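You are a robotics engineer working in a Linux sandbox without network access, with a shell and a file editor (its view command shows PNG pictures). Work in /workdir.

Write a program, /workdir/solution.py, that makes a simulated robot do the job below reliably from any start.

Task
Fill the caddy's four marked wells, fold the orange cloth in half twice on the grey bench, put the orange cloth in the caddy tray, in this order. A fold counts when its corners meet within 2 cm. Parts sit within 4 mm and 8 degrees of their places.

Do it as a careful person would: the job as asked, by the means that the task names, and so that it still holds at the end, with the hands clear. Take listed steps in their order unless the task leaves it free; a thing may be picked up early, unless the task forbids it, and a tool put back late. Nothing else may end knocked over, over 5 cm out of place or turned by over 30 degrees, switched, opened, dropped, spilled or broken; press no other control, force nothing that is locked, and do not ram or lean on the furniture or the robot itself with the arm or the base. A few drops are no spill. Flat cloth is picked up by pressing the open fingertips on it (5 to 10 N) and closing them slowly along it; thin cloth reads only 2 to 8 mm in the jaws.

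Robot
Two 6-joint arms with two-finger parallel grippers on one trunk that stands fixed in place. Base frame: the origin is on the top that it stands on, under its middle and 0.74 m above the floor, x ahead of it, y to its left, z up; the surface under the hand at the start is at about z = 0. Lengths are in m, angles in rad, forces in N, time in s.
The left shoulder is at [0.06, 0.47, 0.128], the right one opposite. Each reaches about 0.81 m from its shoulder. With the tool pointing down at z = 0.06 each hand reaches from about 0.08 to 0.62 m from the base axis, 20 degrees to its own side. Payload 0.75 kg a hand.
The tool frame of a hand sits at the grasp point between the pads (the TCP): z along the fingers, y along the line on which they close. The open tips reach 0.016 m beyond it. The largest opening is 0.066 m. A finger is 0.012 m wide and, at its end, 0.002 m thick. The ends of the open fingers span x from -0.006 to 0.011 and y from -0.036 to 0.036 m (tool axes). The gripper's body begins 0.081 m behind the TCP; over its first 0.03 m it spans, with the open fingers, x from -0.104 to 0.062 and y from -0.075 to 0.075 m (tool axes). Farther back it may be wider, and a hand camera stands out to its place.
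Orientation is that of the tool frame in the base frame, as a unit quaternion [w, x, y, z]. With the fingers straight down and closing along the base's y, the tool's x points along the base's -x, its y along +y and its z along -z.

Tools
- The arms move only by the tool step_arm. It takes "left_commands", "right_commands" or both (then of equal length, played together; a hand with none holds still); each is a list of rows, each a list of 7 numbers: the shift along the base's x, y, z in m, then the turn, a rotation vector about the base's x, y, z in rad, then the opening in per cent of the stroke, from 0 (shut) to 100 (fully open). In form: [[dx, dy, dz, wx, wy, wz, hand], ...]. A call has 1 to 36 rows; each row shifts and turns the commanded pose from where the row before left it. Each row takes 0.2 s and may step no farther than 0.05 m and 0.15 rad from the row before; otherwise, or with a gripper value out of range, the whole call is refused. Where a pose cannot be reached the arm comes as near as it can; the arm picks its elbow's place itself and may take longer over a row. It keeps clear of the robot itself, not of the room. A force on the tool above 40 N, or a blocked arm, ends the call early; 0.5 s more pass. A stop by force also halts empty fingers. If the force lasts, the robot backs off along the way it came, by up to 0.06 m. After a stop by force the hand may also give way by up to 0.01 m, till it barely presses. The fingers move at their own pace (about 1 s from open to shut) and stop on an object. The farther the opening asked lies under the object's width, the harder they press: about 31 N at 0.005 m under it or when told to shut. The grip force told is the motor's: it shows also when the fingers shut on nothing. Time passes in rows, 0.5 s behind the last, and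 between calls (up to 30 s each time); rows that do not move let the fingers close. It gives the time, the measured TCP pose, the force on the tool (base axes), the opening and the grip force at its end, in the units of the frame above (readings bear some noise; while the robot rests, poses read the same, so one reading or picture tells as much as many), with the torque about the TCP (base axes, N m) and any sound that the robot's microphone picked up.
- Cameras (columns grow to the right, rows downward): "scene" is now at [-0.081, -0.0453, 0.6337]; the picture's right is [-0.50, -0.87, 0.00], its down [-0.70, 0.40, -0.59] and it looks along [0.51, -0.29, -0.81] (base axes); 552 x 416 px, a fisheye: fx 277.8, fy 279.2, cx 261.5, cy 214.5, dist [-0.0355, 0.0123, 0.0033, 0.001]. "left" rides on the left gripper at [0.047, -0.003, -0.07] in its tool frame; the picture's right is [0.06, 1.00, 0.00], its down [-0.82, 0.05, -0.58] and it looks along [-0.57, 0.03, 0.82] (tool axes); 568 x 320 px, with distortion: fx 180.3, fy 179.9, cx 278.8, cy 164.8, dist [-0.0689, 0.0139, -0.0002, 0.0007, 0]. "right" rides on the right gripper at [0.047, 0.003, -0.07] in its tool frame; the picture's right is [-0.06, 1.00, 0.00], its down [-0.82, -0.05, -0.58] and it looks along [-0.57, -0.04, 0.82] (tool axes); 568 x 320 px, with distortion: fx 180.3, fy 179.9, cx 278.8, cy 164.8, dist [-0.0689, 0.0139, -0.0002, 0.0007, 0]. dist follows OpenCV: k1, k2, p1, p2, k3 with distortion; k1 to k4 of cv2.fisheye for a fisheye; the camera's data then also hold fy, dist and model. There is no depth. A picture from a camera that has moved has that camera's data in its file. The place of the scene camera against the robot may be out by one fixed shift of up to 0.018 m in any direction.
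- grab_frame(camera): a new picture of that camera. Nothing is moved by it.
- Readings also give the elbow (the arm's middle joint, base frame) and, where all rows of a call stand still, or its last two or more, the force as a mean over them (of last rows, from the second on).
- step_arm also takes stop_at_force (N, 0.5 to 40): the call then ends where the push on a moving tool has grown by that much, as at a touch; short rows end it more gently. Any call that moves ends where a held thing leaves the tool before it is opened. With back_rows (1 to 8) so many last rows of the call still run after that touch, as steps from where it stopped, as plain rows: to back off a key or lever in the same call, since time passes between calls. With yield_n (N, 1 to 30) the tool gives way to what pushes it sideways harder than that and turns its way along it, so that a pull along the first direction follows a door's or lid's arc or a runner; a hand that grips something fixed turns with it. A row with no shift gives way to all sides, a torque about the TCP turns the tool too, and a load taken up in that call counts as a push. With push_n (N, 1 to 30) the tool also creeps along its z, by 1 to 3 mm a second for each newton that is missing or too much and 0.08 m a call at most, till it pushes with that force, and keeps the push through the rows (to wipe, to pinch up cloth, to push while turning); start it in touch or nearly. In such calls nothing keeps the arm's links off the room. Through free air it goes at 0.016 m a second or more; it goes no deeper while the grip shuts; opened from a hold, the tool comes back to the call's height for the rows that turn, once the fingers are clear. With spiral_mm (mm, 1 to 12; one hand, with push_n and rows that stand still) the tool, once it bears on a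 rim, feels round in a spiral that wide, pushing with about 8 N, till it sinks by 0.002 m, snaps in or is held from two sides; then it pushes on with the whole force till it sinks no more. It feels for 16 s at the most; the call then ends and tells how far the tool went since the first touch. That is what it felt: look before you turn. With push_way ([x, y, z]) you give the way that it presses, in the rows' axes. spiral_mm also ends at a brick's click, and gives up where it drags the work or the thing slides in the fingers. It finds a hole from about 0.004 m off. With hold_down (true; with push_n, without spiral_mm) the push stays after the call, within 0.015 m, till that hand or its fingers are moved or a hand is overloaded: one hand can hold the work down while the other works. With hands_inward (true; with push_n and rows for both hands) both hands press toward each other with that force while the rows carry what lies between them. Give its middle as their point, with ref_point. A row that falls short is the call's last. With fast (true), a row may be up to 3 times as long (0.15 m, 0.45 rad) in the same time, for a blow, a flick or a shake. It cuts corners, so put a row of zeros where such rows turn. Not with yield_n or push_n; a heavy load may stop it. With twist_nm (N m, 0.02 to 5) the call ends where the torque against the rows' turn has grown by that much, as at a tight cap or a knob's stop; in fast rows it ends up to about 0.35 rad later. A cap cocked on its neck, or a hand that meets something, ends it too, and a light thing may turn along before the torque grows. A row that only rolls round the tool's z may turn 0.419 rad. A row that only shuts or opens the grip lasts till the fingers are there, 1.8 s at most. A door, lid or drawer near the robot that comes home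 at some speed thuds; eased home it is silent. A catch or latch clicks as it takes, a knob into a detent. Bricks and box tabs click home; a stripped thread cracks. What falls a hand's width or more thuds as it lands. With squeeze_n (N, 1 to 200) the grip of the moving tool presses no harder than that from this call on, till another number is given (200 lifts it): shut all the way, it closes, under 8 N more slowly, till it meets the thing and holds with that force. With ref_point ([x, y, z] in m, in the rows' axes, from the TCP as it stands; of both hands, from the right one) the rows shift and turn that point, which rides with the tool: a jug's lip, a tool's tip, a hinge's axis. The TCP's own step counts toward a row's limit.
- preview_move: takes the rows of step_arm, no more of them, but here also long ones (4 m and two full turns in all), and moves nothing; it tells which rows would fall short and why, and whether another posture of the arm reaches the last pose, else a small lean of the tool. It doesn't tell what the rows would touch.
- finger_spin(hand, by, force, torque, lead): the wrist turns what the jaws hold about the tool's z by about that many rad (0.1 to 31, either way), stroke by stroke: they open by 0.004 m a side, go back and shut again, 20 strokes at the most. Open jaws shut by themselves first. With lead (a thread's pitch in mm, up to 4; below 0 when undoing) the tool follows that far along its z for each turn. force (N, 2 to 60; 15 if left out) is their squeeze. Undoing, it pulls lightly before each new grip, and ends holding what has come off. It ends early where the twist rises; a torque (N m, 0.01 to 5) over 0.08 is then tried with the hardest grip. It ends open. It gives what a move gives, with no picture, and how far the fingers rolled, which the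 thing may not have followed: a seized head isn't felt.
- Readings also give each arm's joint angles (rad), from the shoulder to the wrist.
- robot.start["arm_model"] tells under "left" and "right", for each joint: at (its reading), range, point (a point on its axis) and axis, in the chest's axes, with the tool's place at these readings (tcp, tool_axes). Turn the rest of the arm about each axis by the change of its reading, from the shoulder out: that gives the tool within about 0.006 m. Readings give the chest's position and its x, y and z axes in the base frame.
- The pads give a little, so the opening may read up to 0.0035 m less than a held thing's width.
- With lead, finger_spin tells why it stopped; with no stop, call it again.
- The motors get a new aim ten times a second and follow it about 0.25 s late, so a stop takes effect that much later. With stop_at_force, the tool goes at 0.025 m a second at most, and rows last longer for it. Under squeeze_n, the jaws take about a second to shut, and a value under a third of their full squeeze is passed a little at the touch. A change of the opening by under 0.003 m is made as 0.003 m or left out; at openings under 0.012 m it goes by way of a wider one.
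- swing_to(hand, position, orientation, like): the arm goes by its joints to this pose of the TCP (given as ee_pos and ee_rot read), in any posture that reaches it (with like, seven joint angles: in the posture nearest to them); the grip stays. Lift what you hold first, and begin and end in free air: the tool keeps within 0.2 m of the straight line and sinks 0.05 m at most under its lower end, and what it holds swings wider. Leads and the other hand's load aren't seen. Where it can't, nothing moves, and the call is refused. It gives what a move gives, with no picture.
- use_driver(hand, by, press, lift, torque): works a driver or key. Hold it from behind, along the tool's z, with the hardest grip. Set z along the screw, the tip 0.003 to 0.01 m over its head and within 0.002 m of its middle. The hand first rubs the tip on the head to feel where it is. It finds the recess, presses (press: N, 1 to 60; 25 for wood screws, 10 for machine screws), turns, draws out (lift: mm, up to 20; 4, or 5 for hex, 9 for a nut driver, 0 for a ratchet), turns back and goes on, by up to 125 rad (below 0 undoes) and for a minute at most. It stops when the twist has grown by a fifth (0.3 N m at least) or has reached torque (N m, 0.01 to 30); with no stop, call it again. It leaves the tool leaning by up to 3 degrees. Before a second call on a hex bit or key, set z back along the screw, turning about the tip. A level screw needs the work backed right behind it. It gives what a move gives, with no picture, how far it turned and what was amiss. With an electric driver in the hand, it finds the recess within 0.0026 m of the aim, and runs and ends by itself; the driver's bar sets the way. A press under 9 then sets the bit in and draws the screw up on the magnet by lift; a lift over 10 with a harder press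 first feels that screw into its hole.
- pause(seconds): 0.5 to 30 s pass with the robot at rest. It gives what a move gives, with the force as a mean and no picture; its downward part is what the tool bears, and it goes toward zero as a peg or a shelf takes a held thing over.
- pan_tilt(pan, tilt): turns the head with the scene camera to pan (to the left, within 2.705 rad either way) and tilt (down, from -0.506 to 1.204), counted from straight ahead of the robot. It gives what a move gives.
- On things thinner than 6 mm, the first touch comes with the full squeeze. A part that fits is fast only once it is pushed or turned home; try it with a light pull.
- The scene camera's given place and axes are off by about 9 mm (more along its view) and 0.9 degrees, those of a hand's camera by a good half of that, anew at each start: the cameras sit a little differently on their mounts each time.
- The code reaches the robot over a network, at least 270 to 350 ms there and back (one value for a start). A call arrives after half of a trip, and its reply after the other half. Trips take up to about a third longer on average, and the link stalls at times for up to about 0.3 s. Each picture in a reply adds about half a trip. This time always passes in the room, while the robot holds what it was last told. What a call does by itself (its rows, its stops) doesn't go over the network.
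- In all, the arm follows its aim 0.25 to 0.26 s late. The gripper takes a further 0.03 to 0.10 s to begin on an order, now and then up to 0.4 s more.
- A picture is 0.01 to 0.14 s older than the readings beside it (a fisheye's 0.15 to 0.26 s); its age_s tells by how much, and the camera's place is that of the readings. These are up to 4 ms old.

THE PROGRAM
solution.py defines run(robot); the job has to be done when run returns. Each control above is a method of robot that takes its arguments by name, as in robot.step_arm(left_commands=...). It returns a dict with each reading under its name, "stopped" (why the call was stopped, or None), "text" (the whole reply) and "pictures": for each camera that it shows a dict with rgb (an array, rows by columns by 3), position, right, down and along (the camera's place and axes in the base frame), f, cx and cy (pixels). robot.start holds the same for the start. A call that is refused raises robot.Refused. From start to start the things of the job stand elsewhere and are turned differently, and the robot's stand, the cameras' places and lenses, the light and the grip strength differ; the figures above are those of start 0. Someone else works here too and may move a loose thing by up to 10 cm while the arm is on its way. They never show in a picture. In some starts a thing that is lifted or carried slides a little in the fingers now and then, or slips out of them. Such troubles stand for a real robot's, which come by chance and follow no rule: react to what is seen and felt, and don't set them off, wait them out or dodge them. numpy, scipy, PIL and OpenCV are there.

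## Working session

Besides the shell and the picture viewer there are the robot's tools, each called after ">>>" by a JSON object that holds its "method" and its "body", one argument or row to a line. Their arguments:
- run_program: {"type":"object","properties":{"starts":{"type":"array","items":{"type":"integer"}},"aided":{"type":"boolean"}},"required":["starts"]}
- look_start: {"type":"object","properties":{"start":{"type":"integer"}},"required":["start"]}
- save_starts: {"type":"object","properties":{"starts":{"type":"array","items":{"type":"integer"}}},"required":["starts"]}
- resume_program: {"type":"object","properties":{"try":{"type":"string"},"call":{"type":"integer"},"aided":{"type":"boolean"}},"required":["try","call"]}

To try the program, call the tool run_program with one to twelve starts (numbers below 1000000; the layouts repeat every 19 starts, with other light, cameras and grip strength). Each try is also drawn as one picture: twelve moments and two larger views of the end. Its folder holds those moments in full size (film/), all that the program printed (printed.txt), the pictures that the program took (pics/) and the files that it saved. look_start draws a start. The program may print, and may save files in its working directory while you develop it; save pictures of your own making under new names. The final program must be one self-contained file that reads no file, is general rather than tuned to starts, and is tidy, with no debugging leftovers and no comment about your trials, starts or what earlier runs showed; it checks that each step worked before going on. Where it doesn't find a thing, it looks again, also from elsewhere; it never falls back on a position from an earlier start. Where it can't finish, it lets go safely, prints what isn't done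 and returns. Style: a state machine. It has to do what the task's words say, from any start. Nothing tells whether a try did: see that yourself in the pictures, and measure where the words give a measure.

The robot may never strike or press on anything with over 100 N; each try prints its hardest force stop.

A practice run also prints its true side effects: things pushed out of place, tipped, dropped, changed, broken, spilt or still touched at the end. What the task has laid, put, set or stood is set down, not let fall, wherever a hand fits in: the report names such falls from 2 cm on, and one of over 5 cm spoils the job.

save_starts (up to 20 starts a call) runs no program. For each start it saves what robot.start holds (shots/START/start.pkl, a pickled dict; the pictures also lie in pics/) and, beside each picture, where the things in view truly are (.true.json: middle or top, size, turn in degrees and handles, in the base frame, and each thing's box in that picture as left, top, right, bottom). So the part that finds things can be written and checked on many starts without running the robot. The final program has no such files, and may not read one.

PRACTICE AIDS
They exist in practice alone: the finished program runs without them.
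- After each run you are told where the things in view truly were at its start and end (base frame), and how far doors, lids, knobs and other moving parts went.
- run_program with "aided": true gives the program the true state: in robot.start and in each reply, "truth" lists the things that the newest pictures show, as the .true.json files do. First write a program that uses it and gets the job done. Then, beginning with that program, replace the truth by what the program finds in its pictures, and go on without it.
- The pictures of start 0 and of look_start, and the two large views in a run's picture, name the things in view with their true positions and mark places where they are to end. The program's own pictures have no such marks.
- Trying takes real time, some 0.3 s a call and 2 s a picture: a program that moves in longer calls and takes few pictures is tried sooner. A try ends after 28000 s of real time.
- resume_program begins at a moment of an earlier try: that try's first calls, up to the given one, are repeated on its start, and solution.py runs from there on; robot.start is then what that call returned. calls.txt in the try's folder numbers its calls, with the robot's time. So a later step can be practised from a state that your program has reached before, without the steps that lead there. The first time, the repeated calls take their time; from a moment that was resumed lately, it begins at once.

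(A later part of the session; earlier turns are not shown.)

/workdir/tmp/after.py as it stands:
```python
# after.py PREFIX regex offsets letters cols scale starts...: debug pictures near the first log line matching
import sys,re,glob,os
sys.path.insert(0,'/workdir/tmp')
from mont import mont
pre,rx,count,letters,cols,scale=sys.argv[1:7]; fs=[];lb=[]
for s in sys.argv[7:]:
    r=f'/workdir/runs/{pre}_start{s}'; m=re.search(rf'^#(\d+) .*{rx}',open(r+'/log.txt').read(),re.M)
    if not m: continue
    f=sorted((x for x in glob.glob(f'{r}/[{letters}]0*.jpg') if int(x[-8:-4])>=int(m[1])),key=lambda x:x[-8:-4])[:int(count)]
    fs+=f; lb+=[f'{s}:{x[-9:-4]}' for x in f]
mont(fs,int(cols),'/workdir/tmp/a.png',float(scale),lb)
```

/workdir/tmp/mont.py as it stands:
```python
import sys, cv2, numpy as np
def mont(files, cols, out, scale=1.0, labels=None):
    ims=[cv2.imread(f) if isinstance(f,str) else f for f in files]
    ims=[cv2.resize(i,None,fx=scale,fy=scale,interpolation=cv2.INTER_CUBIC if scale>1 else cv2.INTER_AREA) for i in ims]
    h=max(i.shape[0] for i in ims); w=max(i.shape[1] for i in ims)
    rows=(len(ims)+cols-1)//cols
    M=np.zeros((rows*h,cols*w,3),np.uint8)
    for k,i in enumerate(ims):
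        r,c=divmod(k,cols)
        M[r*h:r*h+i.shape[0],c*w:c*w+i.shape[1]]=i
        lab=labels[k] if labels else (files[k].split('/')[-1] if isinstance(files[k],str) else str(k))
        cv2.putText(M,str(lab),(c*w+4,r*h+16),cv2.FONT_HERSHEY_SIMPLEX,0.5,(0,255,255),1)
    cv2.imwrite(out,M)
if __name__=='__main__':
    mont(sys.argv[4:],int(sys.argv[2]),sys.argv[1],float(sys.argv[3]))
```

>>> {"method": "resume_program", "body": {
  "try": "031_start7",
  "call": 251,
  "aided": true
}}

```text
start 7: the program ran to its end; ended at 579 s after 68 calls; force stops 0; side effects: none; picture: runs/079_start7/film.png
truly, at the start (base frame, m): teal caddy middle [0.529, -0.148, 0.014], turned 85.0 degrees; small spray bottle middle [0.457, 0.096, 0.05], turned 63.0 degrees; lens brush middle [0.273, -0.11, 0.048], turned 42.0 degrees; swab tube middle [0.235, -0.026, 0.04], turned -132.0 degrees; air duster can middle [0.123, -0.139, 0.05], turned 26.0 degrees; orange cloth middle [0.307, 0.12, 0.019], its own corners [[0.244, 0.206, 0.03], [0.286, 0.12, 0.001], [0.255, 0.084, 0.006], [0.375, 0.183, 0.001]], 26% lying open; grey bench top [0.341, -0.025, 0.0], turned -90.0 degrees; caddy tray top [0.557, -0.151, 0.004], turned 85.0 degrees; white panel meter middle [0.326, -0.36, 0.021], turned -90.0 degrees; black panel meter middle [0.246, -0.36, 0.021], turned -90.0 degrees; grey panel meter middle [0.406, -0.36, 0.021], turned -90.0 degrees; yellow patch lead middle [0.326, 0.434, 0.003]; purple patch lead middle [0.238, 0.434, 0.003]; black pointer knob middle [0.298, -0.438, 0.01], turned -90.0 degrees; red mushroom head middle [0.364, -0.438, 0.013], turned -90.0 degrees; blue pointer knob middle [0.237, -0.438, 0.01], turned -90.0 degrees
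truly, at the end (base frame, m): teal caddy middle [0.528, -0.149, 0.014], turned 84.0 degrees; small spray bottle middle [0.423, -0.214, 0.054], turned 43.0 degrees; lens brush middle [0.428, -0.163, 0.052], turned 48.0 degrees; swab tube middle [0.433, -0.117, 0.044], turned -123.0 degrees; air duster can middle [0.437, -0.067, 0.054], turned 7.0 degrees; orange cloth middle [0.328, 0.188, 0.006], its own corners [[0.405, 0.278, 0.007], [0.355, 0.271, 0.018], [0.37, 0.234, 0.003], [0.359, 0.243, 0.001]], 32% lying open; grey bench top [0.341, -0.025, 0.0], turned -90.0 degrees; caddy tray top [0.556, -0.151, 0.004], turned 84.0 degrees; yellow patch lead middle [0.326, 0.434, 0.003]; purple patch lead middle [0.238, 0.434, 0.003]; yellow network plug middle [0.347, 0.569, 0.007], turned 0.0 degrees; yellow network plug middle [0.305, 0.569, 0.007], turned 0.0 degrees; purple network plug middle [0.259, 0.569, 0.007], turned 0.0 degrees; purple network plug middle [0.217, 0.569, 0.007], turned 0.0 degrees; red network plug middle [0.347, 0.651, 0.007], turned -180.0 degrees; red network plug middle [0.305, 0.651, 0.007], turned -180.0 degrees
Not done: the cloth is not in the tray
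```

```bash
cd /workdir; r=$(ls -d runs/* | tail -1); echo $r; grep -vE "move|settle|TRUTH|grip|HOLD" $r/log.txt | sed -n '/T before/,$p' | sed -E 's/np.float64|array//g' | cut -c1-200; python tmp/after.py 079 "T down" 6 h 6 0.7 7
```

```text
runs/079_start7
#13 T before 0.49 0.018 [252 206   3] [251 205   1] [526 214   6] [520 213  11] meet [2, 7]
#20 level left [(4.7), (6.2)] 3.0 miss -0.025 y_z 0.045
#20 level right [(4.4), (5.7)] 3.1 miss -0.022 y_z -0.032
#20 touch left [ 0.3  1.2 -0.1]
#20 touch right [-6.  -4.2  4.4]
#22 closed left [-2.7 25.3  2.4] 0.0029
#22 closed right [ -7.9 -22.7   5.7] 0.0071
#23 T peeled 0.41 0.039 [296 208  27] [292 204  20] [526 209   5] [519 209  11] meet [9, 9]
#23 PINCH 68 {'left': (0.02187193355801414), 'right': (0.028235337701480148)} [(0.92), (0.81)]
#24 T up 0.38 0.063 [315 208  50] [310 203  43] [526 209   5] [520 209  11] meet [8, 9]
#25 BARE 0.0 1.0
#25 == STATE fold_strip 514.9 None
#26 T over 0.24 0.059 [323 207  48] [315 202  43] [357 226   6] [346 227  12] meet [10, 12, 47, 50, 57, 60]
#28 LOWER 2 [((0.89), ([0.3538, 0.2284, 0.    ]), (2, ([ 3, -2,  5]))), ((0.59), ([0.3704, 0.1056, 0.    ]), (1, ([-55,  96,  43])))]
#28 == STATE close_strip 520.7 None
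#28 VARIANT 0
#32 T high 0.23 0.064 [312 227  39] [307 222  32] [357 232   4] [345 233  11] meet [9, 13, 43, 44, 57, 58]
#36 T down 0.23 0.03 [322 224   9] [317 219   6] [362 235   3] [347 239  11] meet [7, 17, 29, 36, 41, 47]
#36   tips [([0.3238, 0.2049, 0.0072]), ([0.336 , 0.1446, 0.0133])] [0.0027, 0.0034]
#38 LOWER 2 [((0.91), ([0.351 , 0.2436, 0.    ]), (3, ([-4, -5, 11]))), ((0.41), ([0.373 , 0.1027, 0.    ]), (1, ([-56, 116,   6])))]
#38 MISS [([-2.5, 18.2,  0. ]), ([-3.1, 10.2,  0. ])]
#41 T high 0.24 0.059 [310 244  42] [306 239  35] [361 234   4] [349 238  11] meet [9, 14, 49, 50, 63, 64]
#44 T down 0.24 0.026 [317 244   9] [312 239   5] [362 234   1] [350 241   4] meet [8, 14, 33, 38, 46, 50]
#44   tips [([0.3192, 0.2253, 0.0072]), ([0.3265, 0.1616, 0.0083])] [0.0027, 0.0034]
#46 LOWER 1 [((0.91), ([0.3586, 0.2637, 0.    ]), (3, ([ -9, -23,   4]))), ((0.41), ([0.3785, 0.1145, 0.    ]), (2, ([-17, 119,   1])))]
#46 MISS [([ 9.4, 18.3,  0. ]), ([12.1, 13.6,  0. ])]
#51 T high 0.23 0.054 [320 262  40] [316 257  33] [353 237   3] [340 242   9] meet [9, 15, 37, 41, 51, 55]
#55 T down 0.22 0.024 [329 262   9] [324 257   3] [361 236   1] [349 243   1] meet [9, 13, 28, 28, 41, 42]
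#55   tips [([0.3305, 0.2426, 0.0065]), ([0.3418, 0.1816, 0.0083])] [0.0027, 0.0034]
#57 LOWER 0 [((0.91), ([0.3602, 0.2655, 0.    ]), (3, ([-11, -22,   1]))), ((0.41), ([0.3829, 0.1115, 0.    ]), (2, ([-22, 124,   1])))]
#57 MISS [([0.1, 2.1, 0. ]), ([-0.3, -4.4,  0. ])]
#57 T pressed 0.22 0.024 [329 262   9] [324 257   3] [361 236   1] [349 243   1] meet [9, 13, 28, 28, 41, 42]
#57   tips [([0.3309, 0.242 , 0.0064]), ([0.3412, 0.1815, 0.0086])] [(0.119), (0.138)]
#58 T opened 0.25 0.033 [363 282  16] [327 260   5] [366 236   3] [357 241   1] meet [10, 35, 43, 44, 45, 47]
#58   tips [([0.3586, 0.2457, 0.007 ]), ([0.3685, 0.1886, 0.008 ])] [(0.111), (0.111)]
#59 T free 0.28 0.038 [396 278   5] [318 259   4] [368 234   3] [358 242   2] meet [12, 43, 52, 52, 55]
#64 T pressed 0.27 0.033 [398 279   6] [320 258   2] [369 234   3] [358 242   2] meet [13, 41, 53, 54, 54]
#64   tips [([0.3146, 0.2465, 0.0041]), ([0.322 , 0.1698, 0.005 ])] [(0.142), (0.15)]
#65 T opened 0.3 0.034 [399 283   7] [350 263  10] [366 236   4] [355 244   1] meet [13, 21, 31, 53, 57, 59]
#65   tips [([0.3328, 0.2493, 0.006 ]), ([0.3407, 0.1766, 0.0073])] [(0.112), (0.116)]
#66 T tamped 0.31 0.032 [400 284   8] [351 266   4] [367 238   3] [356 246   1] meet [13, 20, 32, 52, 56, 58]
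#67 T ironed 0.32 0.033 [405 278   7] [355 271  18] [370 234   3] [359 243   1] meet [14, 33, 42, 51, 56, 58]
#67 T FOLD2 0.32 0.033 [405 278   7] [355 271  18] [370 234   3] [359 243   1] meet [14, 33, 42, 51, 56, 58]
#68 T LAST 0.32 0.033 [405 278   7] [355 271  18] [370 234   3] [359 243   1] meet [14, 33, 42, 51, 56, 58]
```

```bash
cd /workdir; wc -l dev/p*.py; cat dev/p9_*.py
```

```text
   232 dev/p1_base.py
   349 dev/p2_vision.py
   221 dev/p3_arms.py
    68 dev/p4_parts.py
   190 dev/p5_cloth.py
    46 dev/p7_dbg.py
   439 dev/p8_job.py
   637 dev/p9_fold.py
  2182 total
# ---------------------------------------------------------------- the cloth's part of the job

AHEAD, LEFT = way(0.0), way(np.pi / 2)
NEAR, MIDDLE, FAR = 0.15, 0.365, 0.62       # along the lane in which the cloth is worked
# Ways of the fingertips that hold the cloth, as distance from the lane's middle and height: to hang it up, to lay
# its lower half down, to come back over that half, and to lay all of it down.
HANG = ((-0.175, 0.31), (-0.175, 0.29))
TRAIL = ((-0.175, 0.27), (-0.115, 0.24), (-0.025, 0.215), (0.075, 0.125), (0.115, 0.11))
RETURN = ((0.075, 0.125), (0.03, 0.095), (0.005, 0.05))
SPREAD = ((0.175, 0.31), (0.175, 0.27), (0.055, 0.22), (-0.085, 0.07), (-0.125, 0.04))
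STOW = ((-0.12, 0.042), (-0.03, 0.04), (0.05, 0.025), (0.05, 0.014))     # the same from the tray's middle
CLOSING = np.linspace(JAWS, 0.0, 9)[1:]     # the openings of a pinch, row by row
CLOTH_TRIES = 24
LAYER = 0.001                               # the cloth's thickness under a fingertip

# The way of the fingertips that fold the strip, as distance from the pinch, height and pitch.
FLIP = ((0.03, 0.055), (0.0, 0.095), (0.07, 0.11, 0.1), (0.125, 0.09, 0.3), (0.17, 0.055, 0.35), (0.175, 0.04, 0.35))
GATHER = 0.004                              # how far a pinch draws a corner in
HIGH, LOW = 0.04, 0.012                     # the fingertips take aim clear of the lower half, and sink from lower down
PIN = 0.12                                  # with the jaws that slanted, only the inner fingertip presses on the cloth
SPINE_BITE = 0.04                           # the width of the folded cloth that is gathered to carry it

Hold = namedtuple("Hold", "origin along span")      # both hands hold an edge; the cloth lay farther along the track
Lead = namedtuple("Lead", "edge goal facing depth")     # to bring the edge of a folded cloth to a goal, facing a way

# How a fold is closed: whether the held edge faces along its track or against it, how far it unrolls from the
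# fingertips, how far to the left it is laid, the share of the left corners in that aim, and the miss that is let pass.
Fold = namedtuple("Fold", "sense unroll aside share tolerance")
FIRST = Fold(-1, 0.031, 0.007, 0.5, 0.004)  # the top layer lies aside, as it will be the inner one in the second fold
SECOND = Fold(1, 0.032, 0.005, 1.0, 0.007)  # the top half lies aside, as carrying will draw it back


def tips_of(hold):
    """Where the fingertips of both hands are at the origin of a hold."""
    return {hand: tcp + axes @ TIP for hand, (tcp, axes) in abreast(*hold).items()}


class Job(Wells):

    def __init__(self, robot):
        super().__init__(robot)
        self.tilts = {hand: [] for hand in HANDS}
        self.drift = np.zeros(3)        # where the hands find the cloth against where the scene camera has it
        self.lane = None
        self.outline = self.plans = self.lead = self.hold = self.insets = self.targets = None
        self.way_back = None            # the state that lays the held cloth down again after a setback
        self.creases = []               # for each fold made, the way that its crease faces
        self.drags = []                 # from where to where corners have been dragged since the cloth was lifted

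    # ------------------------------------------------------------ seeing the cloth

    def see_cloth(self):
        """Takes the cloth's outline from the scene camera, and finds the strip of bench that has most room for it."""
        view = self.overview()
        self.map_clutter(view, but_cloth=True)
        view.free = ~np.any([part.cover(view, pose, 0.01) for part, pose in self.parts.items()], 0)
        view.origin = view.origin + self.drift
        self.outline = Outline(view, np.array([0.36, 0.12, 0.0]), 0.36, 0.002)
        show(self.outline, self.outline.corners(), name="s")  #D
        self.clutter[:, :2] += self.drift[:2]
        self.correct_caddy()
        obstacles = self.obstacles()
        beside = obstacles[(obstacles[:, 0] > 0.15) & (obstacles[:, 0] < 0.54)]
        ys = np.arange(0.0, 0.17, 0.005)
        room = (np.abs(beside[:, 1] - ys[:, None]) - beside[:, 2]).min(1)
        self.lane = ys[np.argmax(np.minimum(room, 0.2) - 0.01 * ys)]
        log("lane", self.lane, room.max(), self.drift)  #D

    def see_corner(self, hand, corner, reach, merge=0.0, resting=False):
        """The corner as a hand's camera shows it, within reach of where it was expected. Tips that near are merged.

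        Fingertips that rest on the cloth are as high as its corner, whatever the readings say."""
        view = self.arms.look(hand)
        view.origin = view.origin - resting * (self.arms.point(hand, TIP)[2] - 0.002) * UP
        outline = Outline(view, corner.tip, 0.11, 0.001)
        found = outline.corners(0.035) if corner.score > VAGUE else [
            corner._replace(tip=point) for point in outline.points[outline.seen]]
        found = [c for c in found if np.linalg.norm(c.tip - corner.tip) < reach and c.inward @ corner.inward > 0.7]
        show(outline, found[:3], [corner.tip], "h")  #D
        if not found:
            raise Setback("the cloth's corner is not where it was")
        best = max(found, key=lambda c: c.score - np.linalg.norm(c.tip - corner.tip) / reach)
        return best._replace(tip=np.mean([c.tip for c in found if np.linalg.norm(c.tip - best.tip) <= merge], 0))

    def sight(self, plans):
        """Looks at each hand's corner from two heights. How the corner seems to shift tells how the hand truly leans."""
        arms, sighted = self.arms, {}
        self.reach_for({hand: (pinch_at(plan)[0] + 0.1 * plan.axes[:, 2] / plan.axes[2, 2], plan.axes)
                        for hand, plan in plans.items()}, STROKE)
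        far = {hand: plan._replace(corner=self.see_corner(hand, plan.corner, 0.05)) for hand, plan in plans.items()}
        heights = {hand: arms.pose[hand][0][2] for hand in plans}
        arms.move({hand: [(pinch_at(plan)[0] + 0.025 * UP, plan.axes)] for hand, plan in far.items()}, 0.025, 1.0)
        for hand, (cost, before, axes) in far.items():
            corner = self.see_corner(hand, before, 0.02)
            slope = (before.tip - corner.tip) / (heights[hand] - arms.pose[hand][0][2])
            across = axes[:, 1] @ turn(outward(hand, corner.tip) * UP)
            if min(before.score, corner.score) > 0.4 and np.linalg.norm(slope) < 0.15:
                self.tilts[hand].append((across, slope @ axes[:, 1]))
            tilt = self.tilt(hand, corner.tip, axes)
            log("corner", hand, round(before.score, 2), round(corner.score, 2), corner.tip, "off", (1000 * (corner.tip - plans[hand].corner.tip)).round(), "vis %.1f used %.1f" % (np.degrees(slope @ axes[:, 1]), np.degrees(tilt @ axes[:, 1])), "true", near_truth(corner.tip))  #D
            corner = corner._replace(tip=corner.tip - 0.025 * tilt)
            sighted[hand] = Pinch(cost, corner, turn(np.cross(tilt, UP)) @ axes)
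        self.drift += 0.5 * np.mean([sighted[hand].corner.tip - plans[hand].corner.tip for hand in plans], 0)
        return sighted

    def tilt(self, hand, point, axes):
        """How a hand truly leans along the line of its jaws, from its sightings; later ones count more."""
        rows = np.array([np.r_[across[:2], slope] for across, slope in self.tilts[hand]]).reshape(-1, 3)
        rows = np.vstack([rows * 0.7 ** np.arange(len(rows))[::-1, None], 0.15 * np.eye(2, 3)])
        across = axes[:, 1] @ turn(outward(hand, point) * UP)
        return np.linalg.lstsq(rows[:, :2], rows[:, 2], rcond=None)[0] @ across[:2] * axes[:, 1]

    def see_targets(self, guesses, reach, resting=False):
        """Finds the corners of the lower half, for the held ones to meet; tells which hands saw theirs."""
        seen = {}
        for hand, guess in guesses.items():
            with suppress(Setback):
                seen[hand] = self.see_corner(hand, guess._replace(score=1.0), reach, 0.026, resting)
        off = sum(seen[hand].tip - guesses[hand].tip for hand in seen)
        self.targets = {hand: seen.get(hand, guess._replace(tip=guess.tip + off)) for hand, guess in guesses.items()}
        log("LOWER", len(seen), [(round(c.score, 2), c.tip, near_truth(c.tip)) for c in self.targets.values()])  #D
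        return list(seen)

    # ------------------------------------------------------------ handling the cloth

    def reach_for(self, goals, opening):
        """Takes each hand, its jaws that far open, to a pose over whatever stands between."""
        paths = {}
        for hand, goal in goals.items():
            self.arms.opening[hand] = opening
            poses = route(hand, self.arms.pose[hand], goal, hand_points(STROKE), self.obstacles())
            paths[hand] = poses + poses[-1:] * (4 - len(poses))
        self.arms.move(paths, 0.045)

    def slide(self, paths, force):
        """Presses the fingertips on the cloth at each path's first pose and draws it along through the others."""
        arms = self.arms
        arms.move({hand: [(poses[0][0] + 0.009 * UP, poses[0][1])] for hand, poses in paths.items()}, 0.02, 1.0)
        arms.touch(paths, force)
        arms.move({hand: [(level(point, arms.aim[hand][0][2]), axes) for point, axes in poses[1:]]
                   for hand, poses in paths.items()}, 0.015, 0.0, push_n=force, push_way=[0, 0, -1])
        arms.aim.update({hand: arms.pose[hand] for hand in paths})
        arms.shift({hand: 0.08 * UP for hand in paths}, 0.03)

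    def open_out(self, outs, opening):
        """Opens fingers that rest on the cloth. The inner fingertip stays and pins all layers, the outer one moves out."""
        arms, turns = self.arms, {}
        T("pressed"); log("  tips", [arms.point(h, TIP) for h in HANDS], [round(arms.pose[h][1][2, 1] * np.sign(arms.pose[h][1][:, 1] @ o), 3) for h, o in outs.items()])  #D
        ramp = np.r_[0.0, 0.0, np.linspace(0.012, opening, 8)]
        for hand, out in outs.items():
            jaws = arms.pose[hand][1][:, 1]
            lack = np.clip(PIN - jaws[2] * np.sign(jaws @ out), -0.1, 0.1)
            turns[hand] = np.outer(np.arange(len(ramp)) == 0, lack * np.cross(out, UP))
        arms.press({hand: np.maximum(ramp, arms.opening[hand]) for hand in outs}, 5, turns=turns,
                   shifts={hand: np.outer(np.diff(ramp, prepend=0.0) / 2, out) for hand, out in outs.items()})
        T("opened"); log("  tips", [arms.point(h, TIP) for h in HANDS], [round(arms.pose[h][1][2, 1] * np.sign(arms.pose[h][1][:, 1] @ o), 3) for h, o in outs.items()])  #D

    def iron(self, middle, out):
        """Strokes the kinks that the pinches have left out over the cloth's edge, and presses that edge flat."""
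        arms, poses = self.arms, abreast(middle - 0.022 * out, out, self.hold.span + 0.016, -PIN)
        arms.opening.update({hand: 0.004 for hand in HANDS})
        arms.move({hand: [(tcp + height * UP, axes) for height in (0.05, 0.05, 0.05, LOW)]
                   for hand, (tcp, axes) in poses.items()}, 0.02, 1.0)
        arms.touch(HANDS, 5)
        self.open_out({hand: out for hand in HANDS}, 0.048)
        arms.press({hand: [arms.opening[hand]] * 4 for hand in HANDS}, 5,
                   turns={hand: np.outer([1, 1, 0, 0], 0.11 * np.cross(UP, out)) for hand in HANDS})
        T("tamped")  #D
        arms.shift({hand: 0.06 * UP for hand in HANDS}, 0.03)
        T("ironed"); [snap(arms.look(h), "w") for h in HANDS if V.get("snap")]  #D

    def pinch(self, poses, sweeps, layers):
        """Gathers an edge of so many layers. The inner fingertip pins it, and the outer one sweeps in along the bench."""
        arms = self.arms
        goals = {hand: tcp + 0.007 * UP for hand, (tcp, _) in poses.items()}
        arms.opening.update({hand: JAWS for hand in poses})
        arms.move({hand: [(goals[hand], axes)] for hand, (_, axes) in poses.items()}, 0.01, 1.0)
        arms.settle(goals, np.zeros(3), np.array([0.003, 0.003, 0.006]))
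        arms.touch(poses, 7)
        arms.level_jaws(poses, 7)
        for hand in poses: log("touch", hand, (1000 * (arms.pose[hand][0] - poses[hand][0]) @ poses[hand][1]).round(1))  #D
        dips = np.diff(LAYER * layers / np.maximum(np.r_[JAWS, CLOSING - 0.008], 0.014))
        for _ in range(4):
            rest = CLOSING < max(0.004, min(map(arms.gap, poses)) - 0.003)
            try:
                arms.press({hand: CLOSING[rest] for hand in poses}, 7,
                           shifts={hand: JAWS / 2 / len(CLOSING) * sweep for hand, sweep in sweeps.items()},
                           turns={hand: np.outer(dips[rest], np.cross(sweep, UP)) for hand, sweep in sweeps.items()})
                break
            except Setback:
                pass
        arms.grip({hand: 0.0 for hand in poses}, 2)
        for hand in poses: log("closed", hand, (1000 * (arms.pose[hand][0] - poses[hand][0]) @ poses[hand][1]).round(1), arms.gap(hand))  #D

    def pinch_edge(self, layers):
        """Pinches both ends of the planned edge and peels it off the bench; gives the pinches and their spots."""
        arms, plans = self.arms, self.sight(self.plans)
        T("before")  #D
        self.pinch({hand: pinch_at(plan) for hand, plan in plans.items()},
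                   {hand: sweep_of(plan) for hand, plan in plans.items()}, layers)
        spots = {hand: level(arms.point(hand, TIP)) for hand in HANDS}
        self.insets = {hand: (spots[hand] - plan.corner.tip) @ facing(plan.axes) - GATHER for hand, plan in plans.items()}
        arms.shift({hand: 0.035 * UP + 0.02 * sweep_of(plan) for hand, plan in plans.items()}, 0.015)
        T("peeled"); log("PINCH", round(1000 * np.linalg.norm(spots["left"] - spots["right"])), self.insets, [round(p.corner.score, 2) for p in plans.values()])  #D
        try:
            self.check_hold(HANDS)
        except Setback:
            arms.shift({hand: -0.016 * UP - 0.03 * sweep_of(plan) for hand, plan in plans.items()}, 0.01)
            arms.touch(HANDS, 5)
            self.let_go({hand: -sweep_of(plan) for hand, plan in plans.items()})
            raise
        return plans, spots["left"], spots["right"]

    def check_hold(self, hands):
        for hand in hands: log("HOLD", hand, self.arms.gap(hand), self.arms.squeeze(hand), near_truth(self.arms.point(hand, TIP)))  #D
        if not all(self.arms.gap(hand) > 0.0006 and self.arms.squeeze(hand) > 2.5 for hand in hands):
            raise Setback("the cloth is not in the fingers")

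    def check_bare(self, corner):
        """Looks whether a layer has stayed behind where the strip's open corner lay."""
        view, along = self.arms.look("left"), self.hold.along
        snap(view, "w")  #D
        spots = view.project([corner.tip + a * along + b * np.cross(along, UP)
                              for a, b in product(np.linspace(0.0, 0.035, 8), np.linspace(0.0, 0.05, 9))])
< truncated lines 235-383 >
...ts[hand] * inside, unit(inside + along))
        return self.close_fold if len(self.see_targets(guesses, 0.06)) == 2 and self.lies_flat() else self.lay_again

    def lies_flat(self):
        """Whether the lower corners are the ends of a whole side. Each new lift makes the cloth's edges rougher."""
        left, right = self.targets.values()
        return (abs(np.linalg.norm(left.tip - right.tip) - SIDE) < 0.025
                and min(left.score, right.score) > 0.4 / self.tries["lift"] ** 1.5)

    def lay_again(self):
        self.carry_edge(RETURN[::-1], 0.03)
        return self.lay_half if self.tries["lay"] < 2 else self.spread_cloth

    def aim_fold(self, fold):
        """The hold at whose origin the fingertips have to let go for the held corners to meet the lower ones."""
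        left, right = (corner.tip for corner in self.targets.values())
        across, span = unit(left - right), self.hold.span
        along = np.cross(across, UP) * np.sign(self.hold.along[0])
        middle = (fold.share * (left - (self.insets["left"] + span / 2) * across)
                  + (1 - fold.share) * (right + (self.insets["right"] + span / 2) * across))
        return Hold(middle + fold.aside * np.cross(UP, along) - fold.sense * fold.unroll * along, along, span)

    def meet_corners(self, fold, pitched=False):
        """Lowers the held edge until its corners are right for the lower ones, which may slide meanwhile."""
        arms = self.arms
        for tries_left in (3, 2, 1, 0):
            self.hold = self.aim_fold(fold)
            self.lower_edge(0.0, fold.sense, pitched)
            self.check_hold(HANDS)
            self.see_targets(self.targets, 0.03, resting=not pitched)
            tips, goals, aimed = {hand: level(arms.point(hand, TIP)) for hand in HANDS}, tips_of(self.aim_fold(fold)), tips_of(self.hold)
            misses = {hand: goals[hand] - tips[hand] for hand in HANDS}
            log("MISS", [(1000 * m).round(1) for m in misses.values()])  #D
            shares = np.array([fold.share, 1 - fold.share]) / fold.share
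            if not tries_left or max(shares * np.linalg.norm(list(misses.values()), axis=1)) < fold.tolerance:
                return
            self.targets = {hand: corner._replace(tip=corner.tip + aimed[hand] - tips[hand])
                            for hand, corner in self.targets.items()}
            arms.shift({hand: (HIGH + 0.015 - 0.018 * pitched) * UP - fold.sense * 0.012 * self.hold.along for hand in HANDS}, 0.015)

    def close_fold(self):
        """Lays the held corners on those of the lower half."""
        self.meet_corners(FIRST)
        self.creases.append(self.hold.along)
        self.leave_edge(0.0, FIRST.sense)
        T("FOLD1")  #D
        return self.survey_cloth

    def lift_strip(self):
        """Takes the strip up by both corners of its far end, with both layers."""
        end = self.lead.edge
        along, poses = -end.out, abreast(end.middle, -end.out, END_SPAN)
        self.plans = {hand: Pinch(0.0, corner, poses[hand][1]) for hand, corner in zip(HANDS, (end.left, end.right))}
        plans, left, right = self.pinch_edge(2)
        self.hold, self.way_back = Hold((left + right) / 2, along, np.linalg.norm(left - right)), self.lay_strip
        self.carry_edge([(0.035, 0.045)], 0.02)
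        T("up")  #D
        self.check_hold(HANDS)
        self.check_bare(plans["left"].corner)
        return self.fold_strip

    def lay_strip(self):
        """Takes the strip's end back down."""
        self.carry_edge([(0.0, 0.045)], 0.02)
        self.lower_edge(-0.015, -1)
        self.leave_edge(-0.015, -1)
        return self.survey_cloth

    def fold_strip(self):
        """Takes the held end over to the other end, and finds the open corner of that."""
        arms, (origin, along, span) = self.arms, self.hold
        self.hold = Hold(origin + (NEAR - origin[0]) * along, along, span)
        self.carry_edge(FLIP, 0.02)
        T("over")  #D
        for _ in range(3):
            guesses = {}
            for hand in HANDS:
                tip, inside = level(arms.point(hand, TIP)), facing(arms.pose[hand][1])
                guesses[hand] = Corner(1.0, tip + 0.04 * along - self.insets[hand] * inside, unit(inside - along))
            if "left" in self.see_targets(guesses, 0.05):
                return self.close_strip
            arms.shift({hand: 0.018 * np.cross(UP, along) for hand in HANDS}, 0.01)
        raise Setback("the strip's other end is not in sight")

    def close_strip(self):
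        """Lays the held corners on those of the strip's other end."""
        arms, pitched = self.arms, V.get("pitched", int(abs(self.arms.robot.start["left_ee_pos"][0]) * 1e4) % 2)
        log("VARIANT", pitched)  #D
        self.meet_corners(SECOND._replace(unroll=0.037) if pitched else SECOND, pitched)
        origin, along, _ = self.hold
        self.creases.append(-along)
        if pitched:
            self.way_back = None
            lower, back = np.cos(PITCH) * along - np.sin(PITCH) * UP, np.sin(PITCH) * along + np.cos(PITCH) * UP
            arms.work_jaws({hand: [0.012, 0.024, 0.036] for hand in HANDS}, {hand: np.tile(-0.002 * lower, (3, 1)) for hand in HANDS})
            T("opened"); log("  tips", [arms.point(hand, TIP) for hand in HANDS])  #D
            arms.shift({hand: 0.05 * back for hand in HANDS}, 0.02)
            T("free"); [snap(arms.look(h), "w") for h in HANDS if V.get("snap")]  #D
            self.iron(origin, along)
        else:
            self.leave_edge(0.0, SECOND.sense)
        T("FOLD2"); snap(arms.look("left"), "w")  #D
        if V.get("stop"): return None  #D
        return self.survey_cloth

    # ------------------------------------------------------------ moving the folded cloth

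    def course(self):
        """The places of the folded cloth's middle and the ways that its leading edge faces, from here to the goal."""
        edge, goal, facing_there, depth = self.lead
        angle, shares = np.clip(wrap(bearing(facing_there) - bearing(edge.out)), -1.9, 1.9), np.linspace(0, 1, 7)
        begin, end = edge.middle - depth / 2 * edge.out, goal - depth / 2 * facing_there
        log("TURN", round(np.degrees(angle)), begin, end)  #D
        self.creases = [turn(angle * UP) @ crease for crease in self.creases]
        return begin + np.outer(shares ** 1.5, end - begin), np.array([turn(s * angle * UP) @ edge.out for s in shares])

    def press_path(self, hand, spots, outs):
        """The cost and poses of the best way for a hand to press on these spots, its jaws along these directions."""
        obstacles, options = self.obstacles(), []
        for flip, lean in product((np.pi / 2, -np.pi / 2), (0.0, 0.3, -0.3, 0.55, -0.55)):
            poses, costs = [], []
            for spot, out in zip(spots, outs):
                axes = tool_axes(bearing(out) + flip, lean)
                axes = turn(np.cross(self.tilt(hand, spot, axes), UP)) @ axes
                leant = within_reach(hand, spot - axes @ TIP, axes, 0.575)[1]
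                poses.append((spot - leant @ TIP, leant))
                costs.append(min(room_cost(hand, *poses[-1], obstacles), 20) + 10 * np.linalg.norm(turn_between(axes, leant)))
            wraps = np.abs(np.diff([spin_of(hand, pose) for pose in poses])).max() > 3
            options.append((max(costs) + np.mean(costs) + 2 * lean ** 2 + 50 * wraps, poses))
        return min(options, key=first)

    def shove(self, paths, opening, force):
        self.reach_for({hand: (poses[0][0] + 0.06 * UP, poses[0][1]) for hand, poses in paths.items()}, opening)
        self.slide(paths, force)

    def turn_strip(self):
        """Presses on the strip near both ends, and slides and turns it as a whole, keeping it taut."""
        (spots, outs), options = self.course(), []
        ends = np.linspace(0.092, 0.096, len(outs))[:, None] * outs
        for side in (1, -1):
            left, right = self.press_path("left", spots + side * ends, outs), self.press_path("right", spots - side * ends, outs)
            crossed = (side * outs[:, 1]).min() < -0.45 or not all(map(apart, left[1], right[1]))
            options.append((left[0] + right[0] + 50 * crossed, {"left": left[1], "right": right[1]}))
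        log("  costs", [round(o[0], 1) for o in options])  #D
        self.shove(min(options, key=first)[1], 0.004, 6)
        return self.survey_cloth

    def turn_square(self):
        """Presses the open fingers on the middle of the folded cloth, and slides and turns it as a whole."""
        spots, outs = self.course()
        cost, poses, hand = min(((*self.press_path(hand, spots, outs), hand) for hand in HANDS), key=first)
        log("  cost", hand, round(cost, 1))  #D
        self.shove({hand: poses}, STROKE, 8)
        return self.survey_cloth

    def spine_pose(self, point, out):
        """The right hand's pose with the fingertips at a point and the jaws about along a direction, clear of the parts."""
        obstacles, options = self.obstacles(), []
        for skew, lean in product((0.0, 0.2, 0.4), (0.0, 0.15, 0.3, 0.45, 0.6)):
            axes = tool_axes(bearing(out) + np.pi / 2 + skew, lean)
            axes = within_reach("right", point - axes @ TIP, axes, 0.57)[1]
            cost = min(room_cost("right", point - axes @ TIP, axes, obstacles[obstacles[:, 3] > 0.03]), 20)
            options.append((cost + 2 * lean ** 2 + 10 * skew ** 2 + 100 * axes[2, 1] ** 2, axes))
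        cost, axes = min(options, key=first)
        log("  spine", round(cost, 1), round(np.degrees(lean_of(axes))), round(np.degrees(axes[2, 1])))  #D
        return point - axes @ TIP, axes

    def take_square(self):
        """Pinches the folded cloth by the middle of its spine."""
        arms, hand, edge = self.arms, "right", self.lead.edge
        tcp, axes = self.spine_pose(edge.middle, edge.out)
        self.reach_for({hand: (tcp + 0.08 * axes[:, 2] / axes[2, 2], axes)}, STROKE)
        outline = Outline(arms.look(hand), edge.middle, 0.16, 0.001)
        show(outline, outline.corners(), [edge.middle], "h")  #D
        offsets = outline.points[outline.seen] - edge.middle
        spine = offsets[(np.abs(np.cross(edge.out, offsets)[:, 2]) < 0.03) & (np.abs(offsets @ edge.out) < 0.05)]
        if len(spine) < 10:
            raise Setback("the folded cloth is not where it was")
        spot = edge.middle + (np.median(spine @ edge.out) + JAWS / 2 - SPINE_BITE) * edge.out
        axes = turn(np.cross(self.tilt(hand, spot, axes), UP)) @ axes
        T("before")  #D
        self.pinch({hand: (spot - axes @ TIP, axes)}, {hand: -edge.out}, 4)
        arms.shift({hand: 0.03 * UP}, 0.015)
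        T("pinched"); snap(arms.look(hand), "w")  #D
        self.check_hold([hand])
        return self.stow_cloth

    def stow_cloth(self):
        """Draws the cloth over the tray's wall and sets it down beyond the middle, so that its tail comes in too."""
        arms, hand, pull = self.arms, "right", self.lead.facing
        tray = level(self.caddy.at(Caddy.TRAY))
        log("CARRY", tray, pull)  #D
        for distance, height in STOW:
            arms.move({hand: [self.spine_pose(tray + distance * pull + height * UP, pull)]}, 0.012, 1.0)
            T("carry")  #D
        arms.work_jaws({hand: [0.01, 0.018, 0.026]}, {hand: np.tile(0.004 * pull, (3, 1))})
        arms.shift({hand: 0.12 * UP}, 0.03)
        T("STOWED")  #D
        return self.check_tray

    def check_tray(self):
        """From above, a cloth that lies in the tray has the caddy all round it. Any other is slid farther in."""
        arms, hand, tray = self.arms, "right", level(self.caddy.at(Caddy.TRAY))
        self.tries["tray"] += 1
        self.reach_for({hand: (tray + 0.17 * UP - 0.07 * AHEAD, tool_axes(0.0))}, STROKE)
        view = arms.look(hand)
        view.free &= ~np.any([part.cover(view, pose, 0.012) for part, pose in self.parts.items()], 0)
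        outline = Outline(view, tray, 0.2, 0.001)
        snap(view, "w")  #D
        plan = outline.plan
        teal = plan.lay(view, view.mask("teal")) * plan.fill(self.caddy.outline(margin=0.04)) > 0.5
        rim = np.float32(hull(plan.points[teal] if teal.sum() > 2000 else self.caddy.outline()))
        outside = outline.points[[cv2.pointPolygonTest(rim, point[:2], True) < -0.002 for point in outline.points]]
        log("TRAY", len(outside), outline.seen.mean().round(2), round(outline.area / SIDE ** 2, 2), outline.middle - tray, truth("caddy tray"), truth() and truth()["centre"]); T("END")  #D
        self.stowed = len(outside) < 4 and np.linalg.norm(outline.middle - tray) < 0.05
        if np.linalg.norm(outline.middle - tray) > 0.1:
            self.tries["tray"] = 0
            return self.survey_cloth
        if self.stowed or self.tries["tray"] > 3:
            return self.survey
        inward = unit(outline.middle - outside.mean(0)) if len(outside) else unit(tray - outline.middle)
        spots = [outline.middle + distance * inward + 0.006 * UP for distance in (0.01, 0.03)]
        self.shove({hand: [self.spine_pose(spot, self.lead.facing) for spot in spots]}, 0.02, 4)
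        return self.check_tray

    # ------------------------------------------------------------ setbacks

    def free_cloth(self):
        """Lays down whatever of the cloth is still held, and lets go."""
        arms, way_back, self.way_back = self.arms, self.way_back, None
        if way_back:
            return way_back
        shut = [hand for hand in HANDS if arms.opening[hand] == 0]
        if shut:
            arms.move({hand: [(level(arms.pose[hand][0], 0.04), arms.pose[hand][1])] for hand in shut}, 0.02)
            arms.grip({hand: 0.03 for hand in shut}, 3)
        arms.shift({hand: 0.06 * UP for hand in HANDS}, 0.03)
        return self.check_tray if self.tries["tray"] else self.survey_cloth

    def report(self):
        """Prints what is left undone."""
        undone = [f"the {part.name} is not in its well" for part in PARTS if part not in self.seated]
        undone += ["the cloth is not folded twice"] * (len(self.creases) < 2)
        undone += ["the cloth is not in the tray"] * (not self.stowed)
        print("Not done: " + "; ".join(undone) if undone else "Done.")

    def run(self, state=None):
        state = state or self.survey
        began = time.time()  #D
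        while state and self.tries["setback"] < SETBACKS + 5:
            if time.time() - began > V.get("cap", 2300) and state == self.survey_cloth: break  #D
            log("== STATE", state.__name__, self.arms.reply["t"], self.move and self.move.part.name)  #D
            try:
                state = state()
            except (Setback, self.arms.robot.Refused) as setback:
                log("SETBACK", setback)  #D
                self.tries["setback"] += 1
                state = self.free_cloth if self.tries["cloth"] and self.held is None else self.recover
        T("LAST")  #D
        self.report()


def run(robot):
    robot = Spy(robot)  #D
    Job(robot).run()
```

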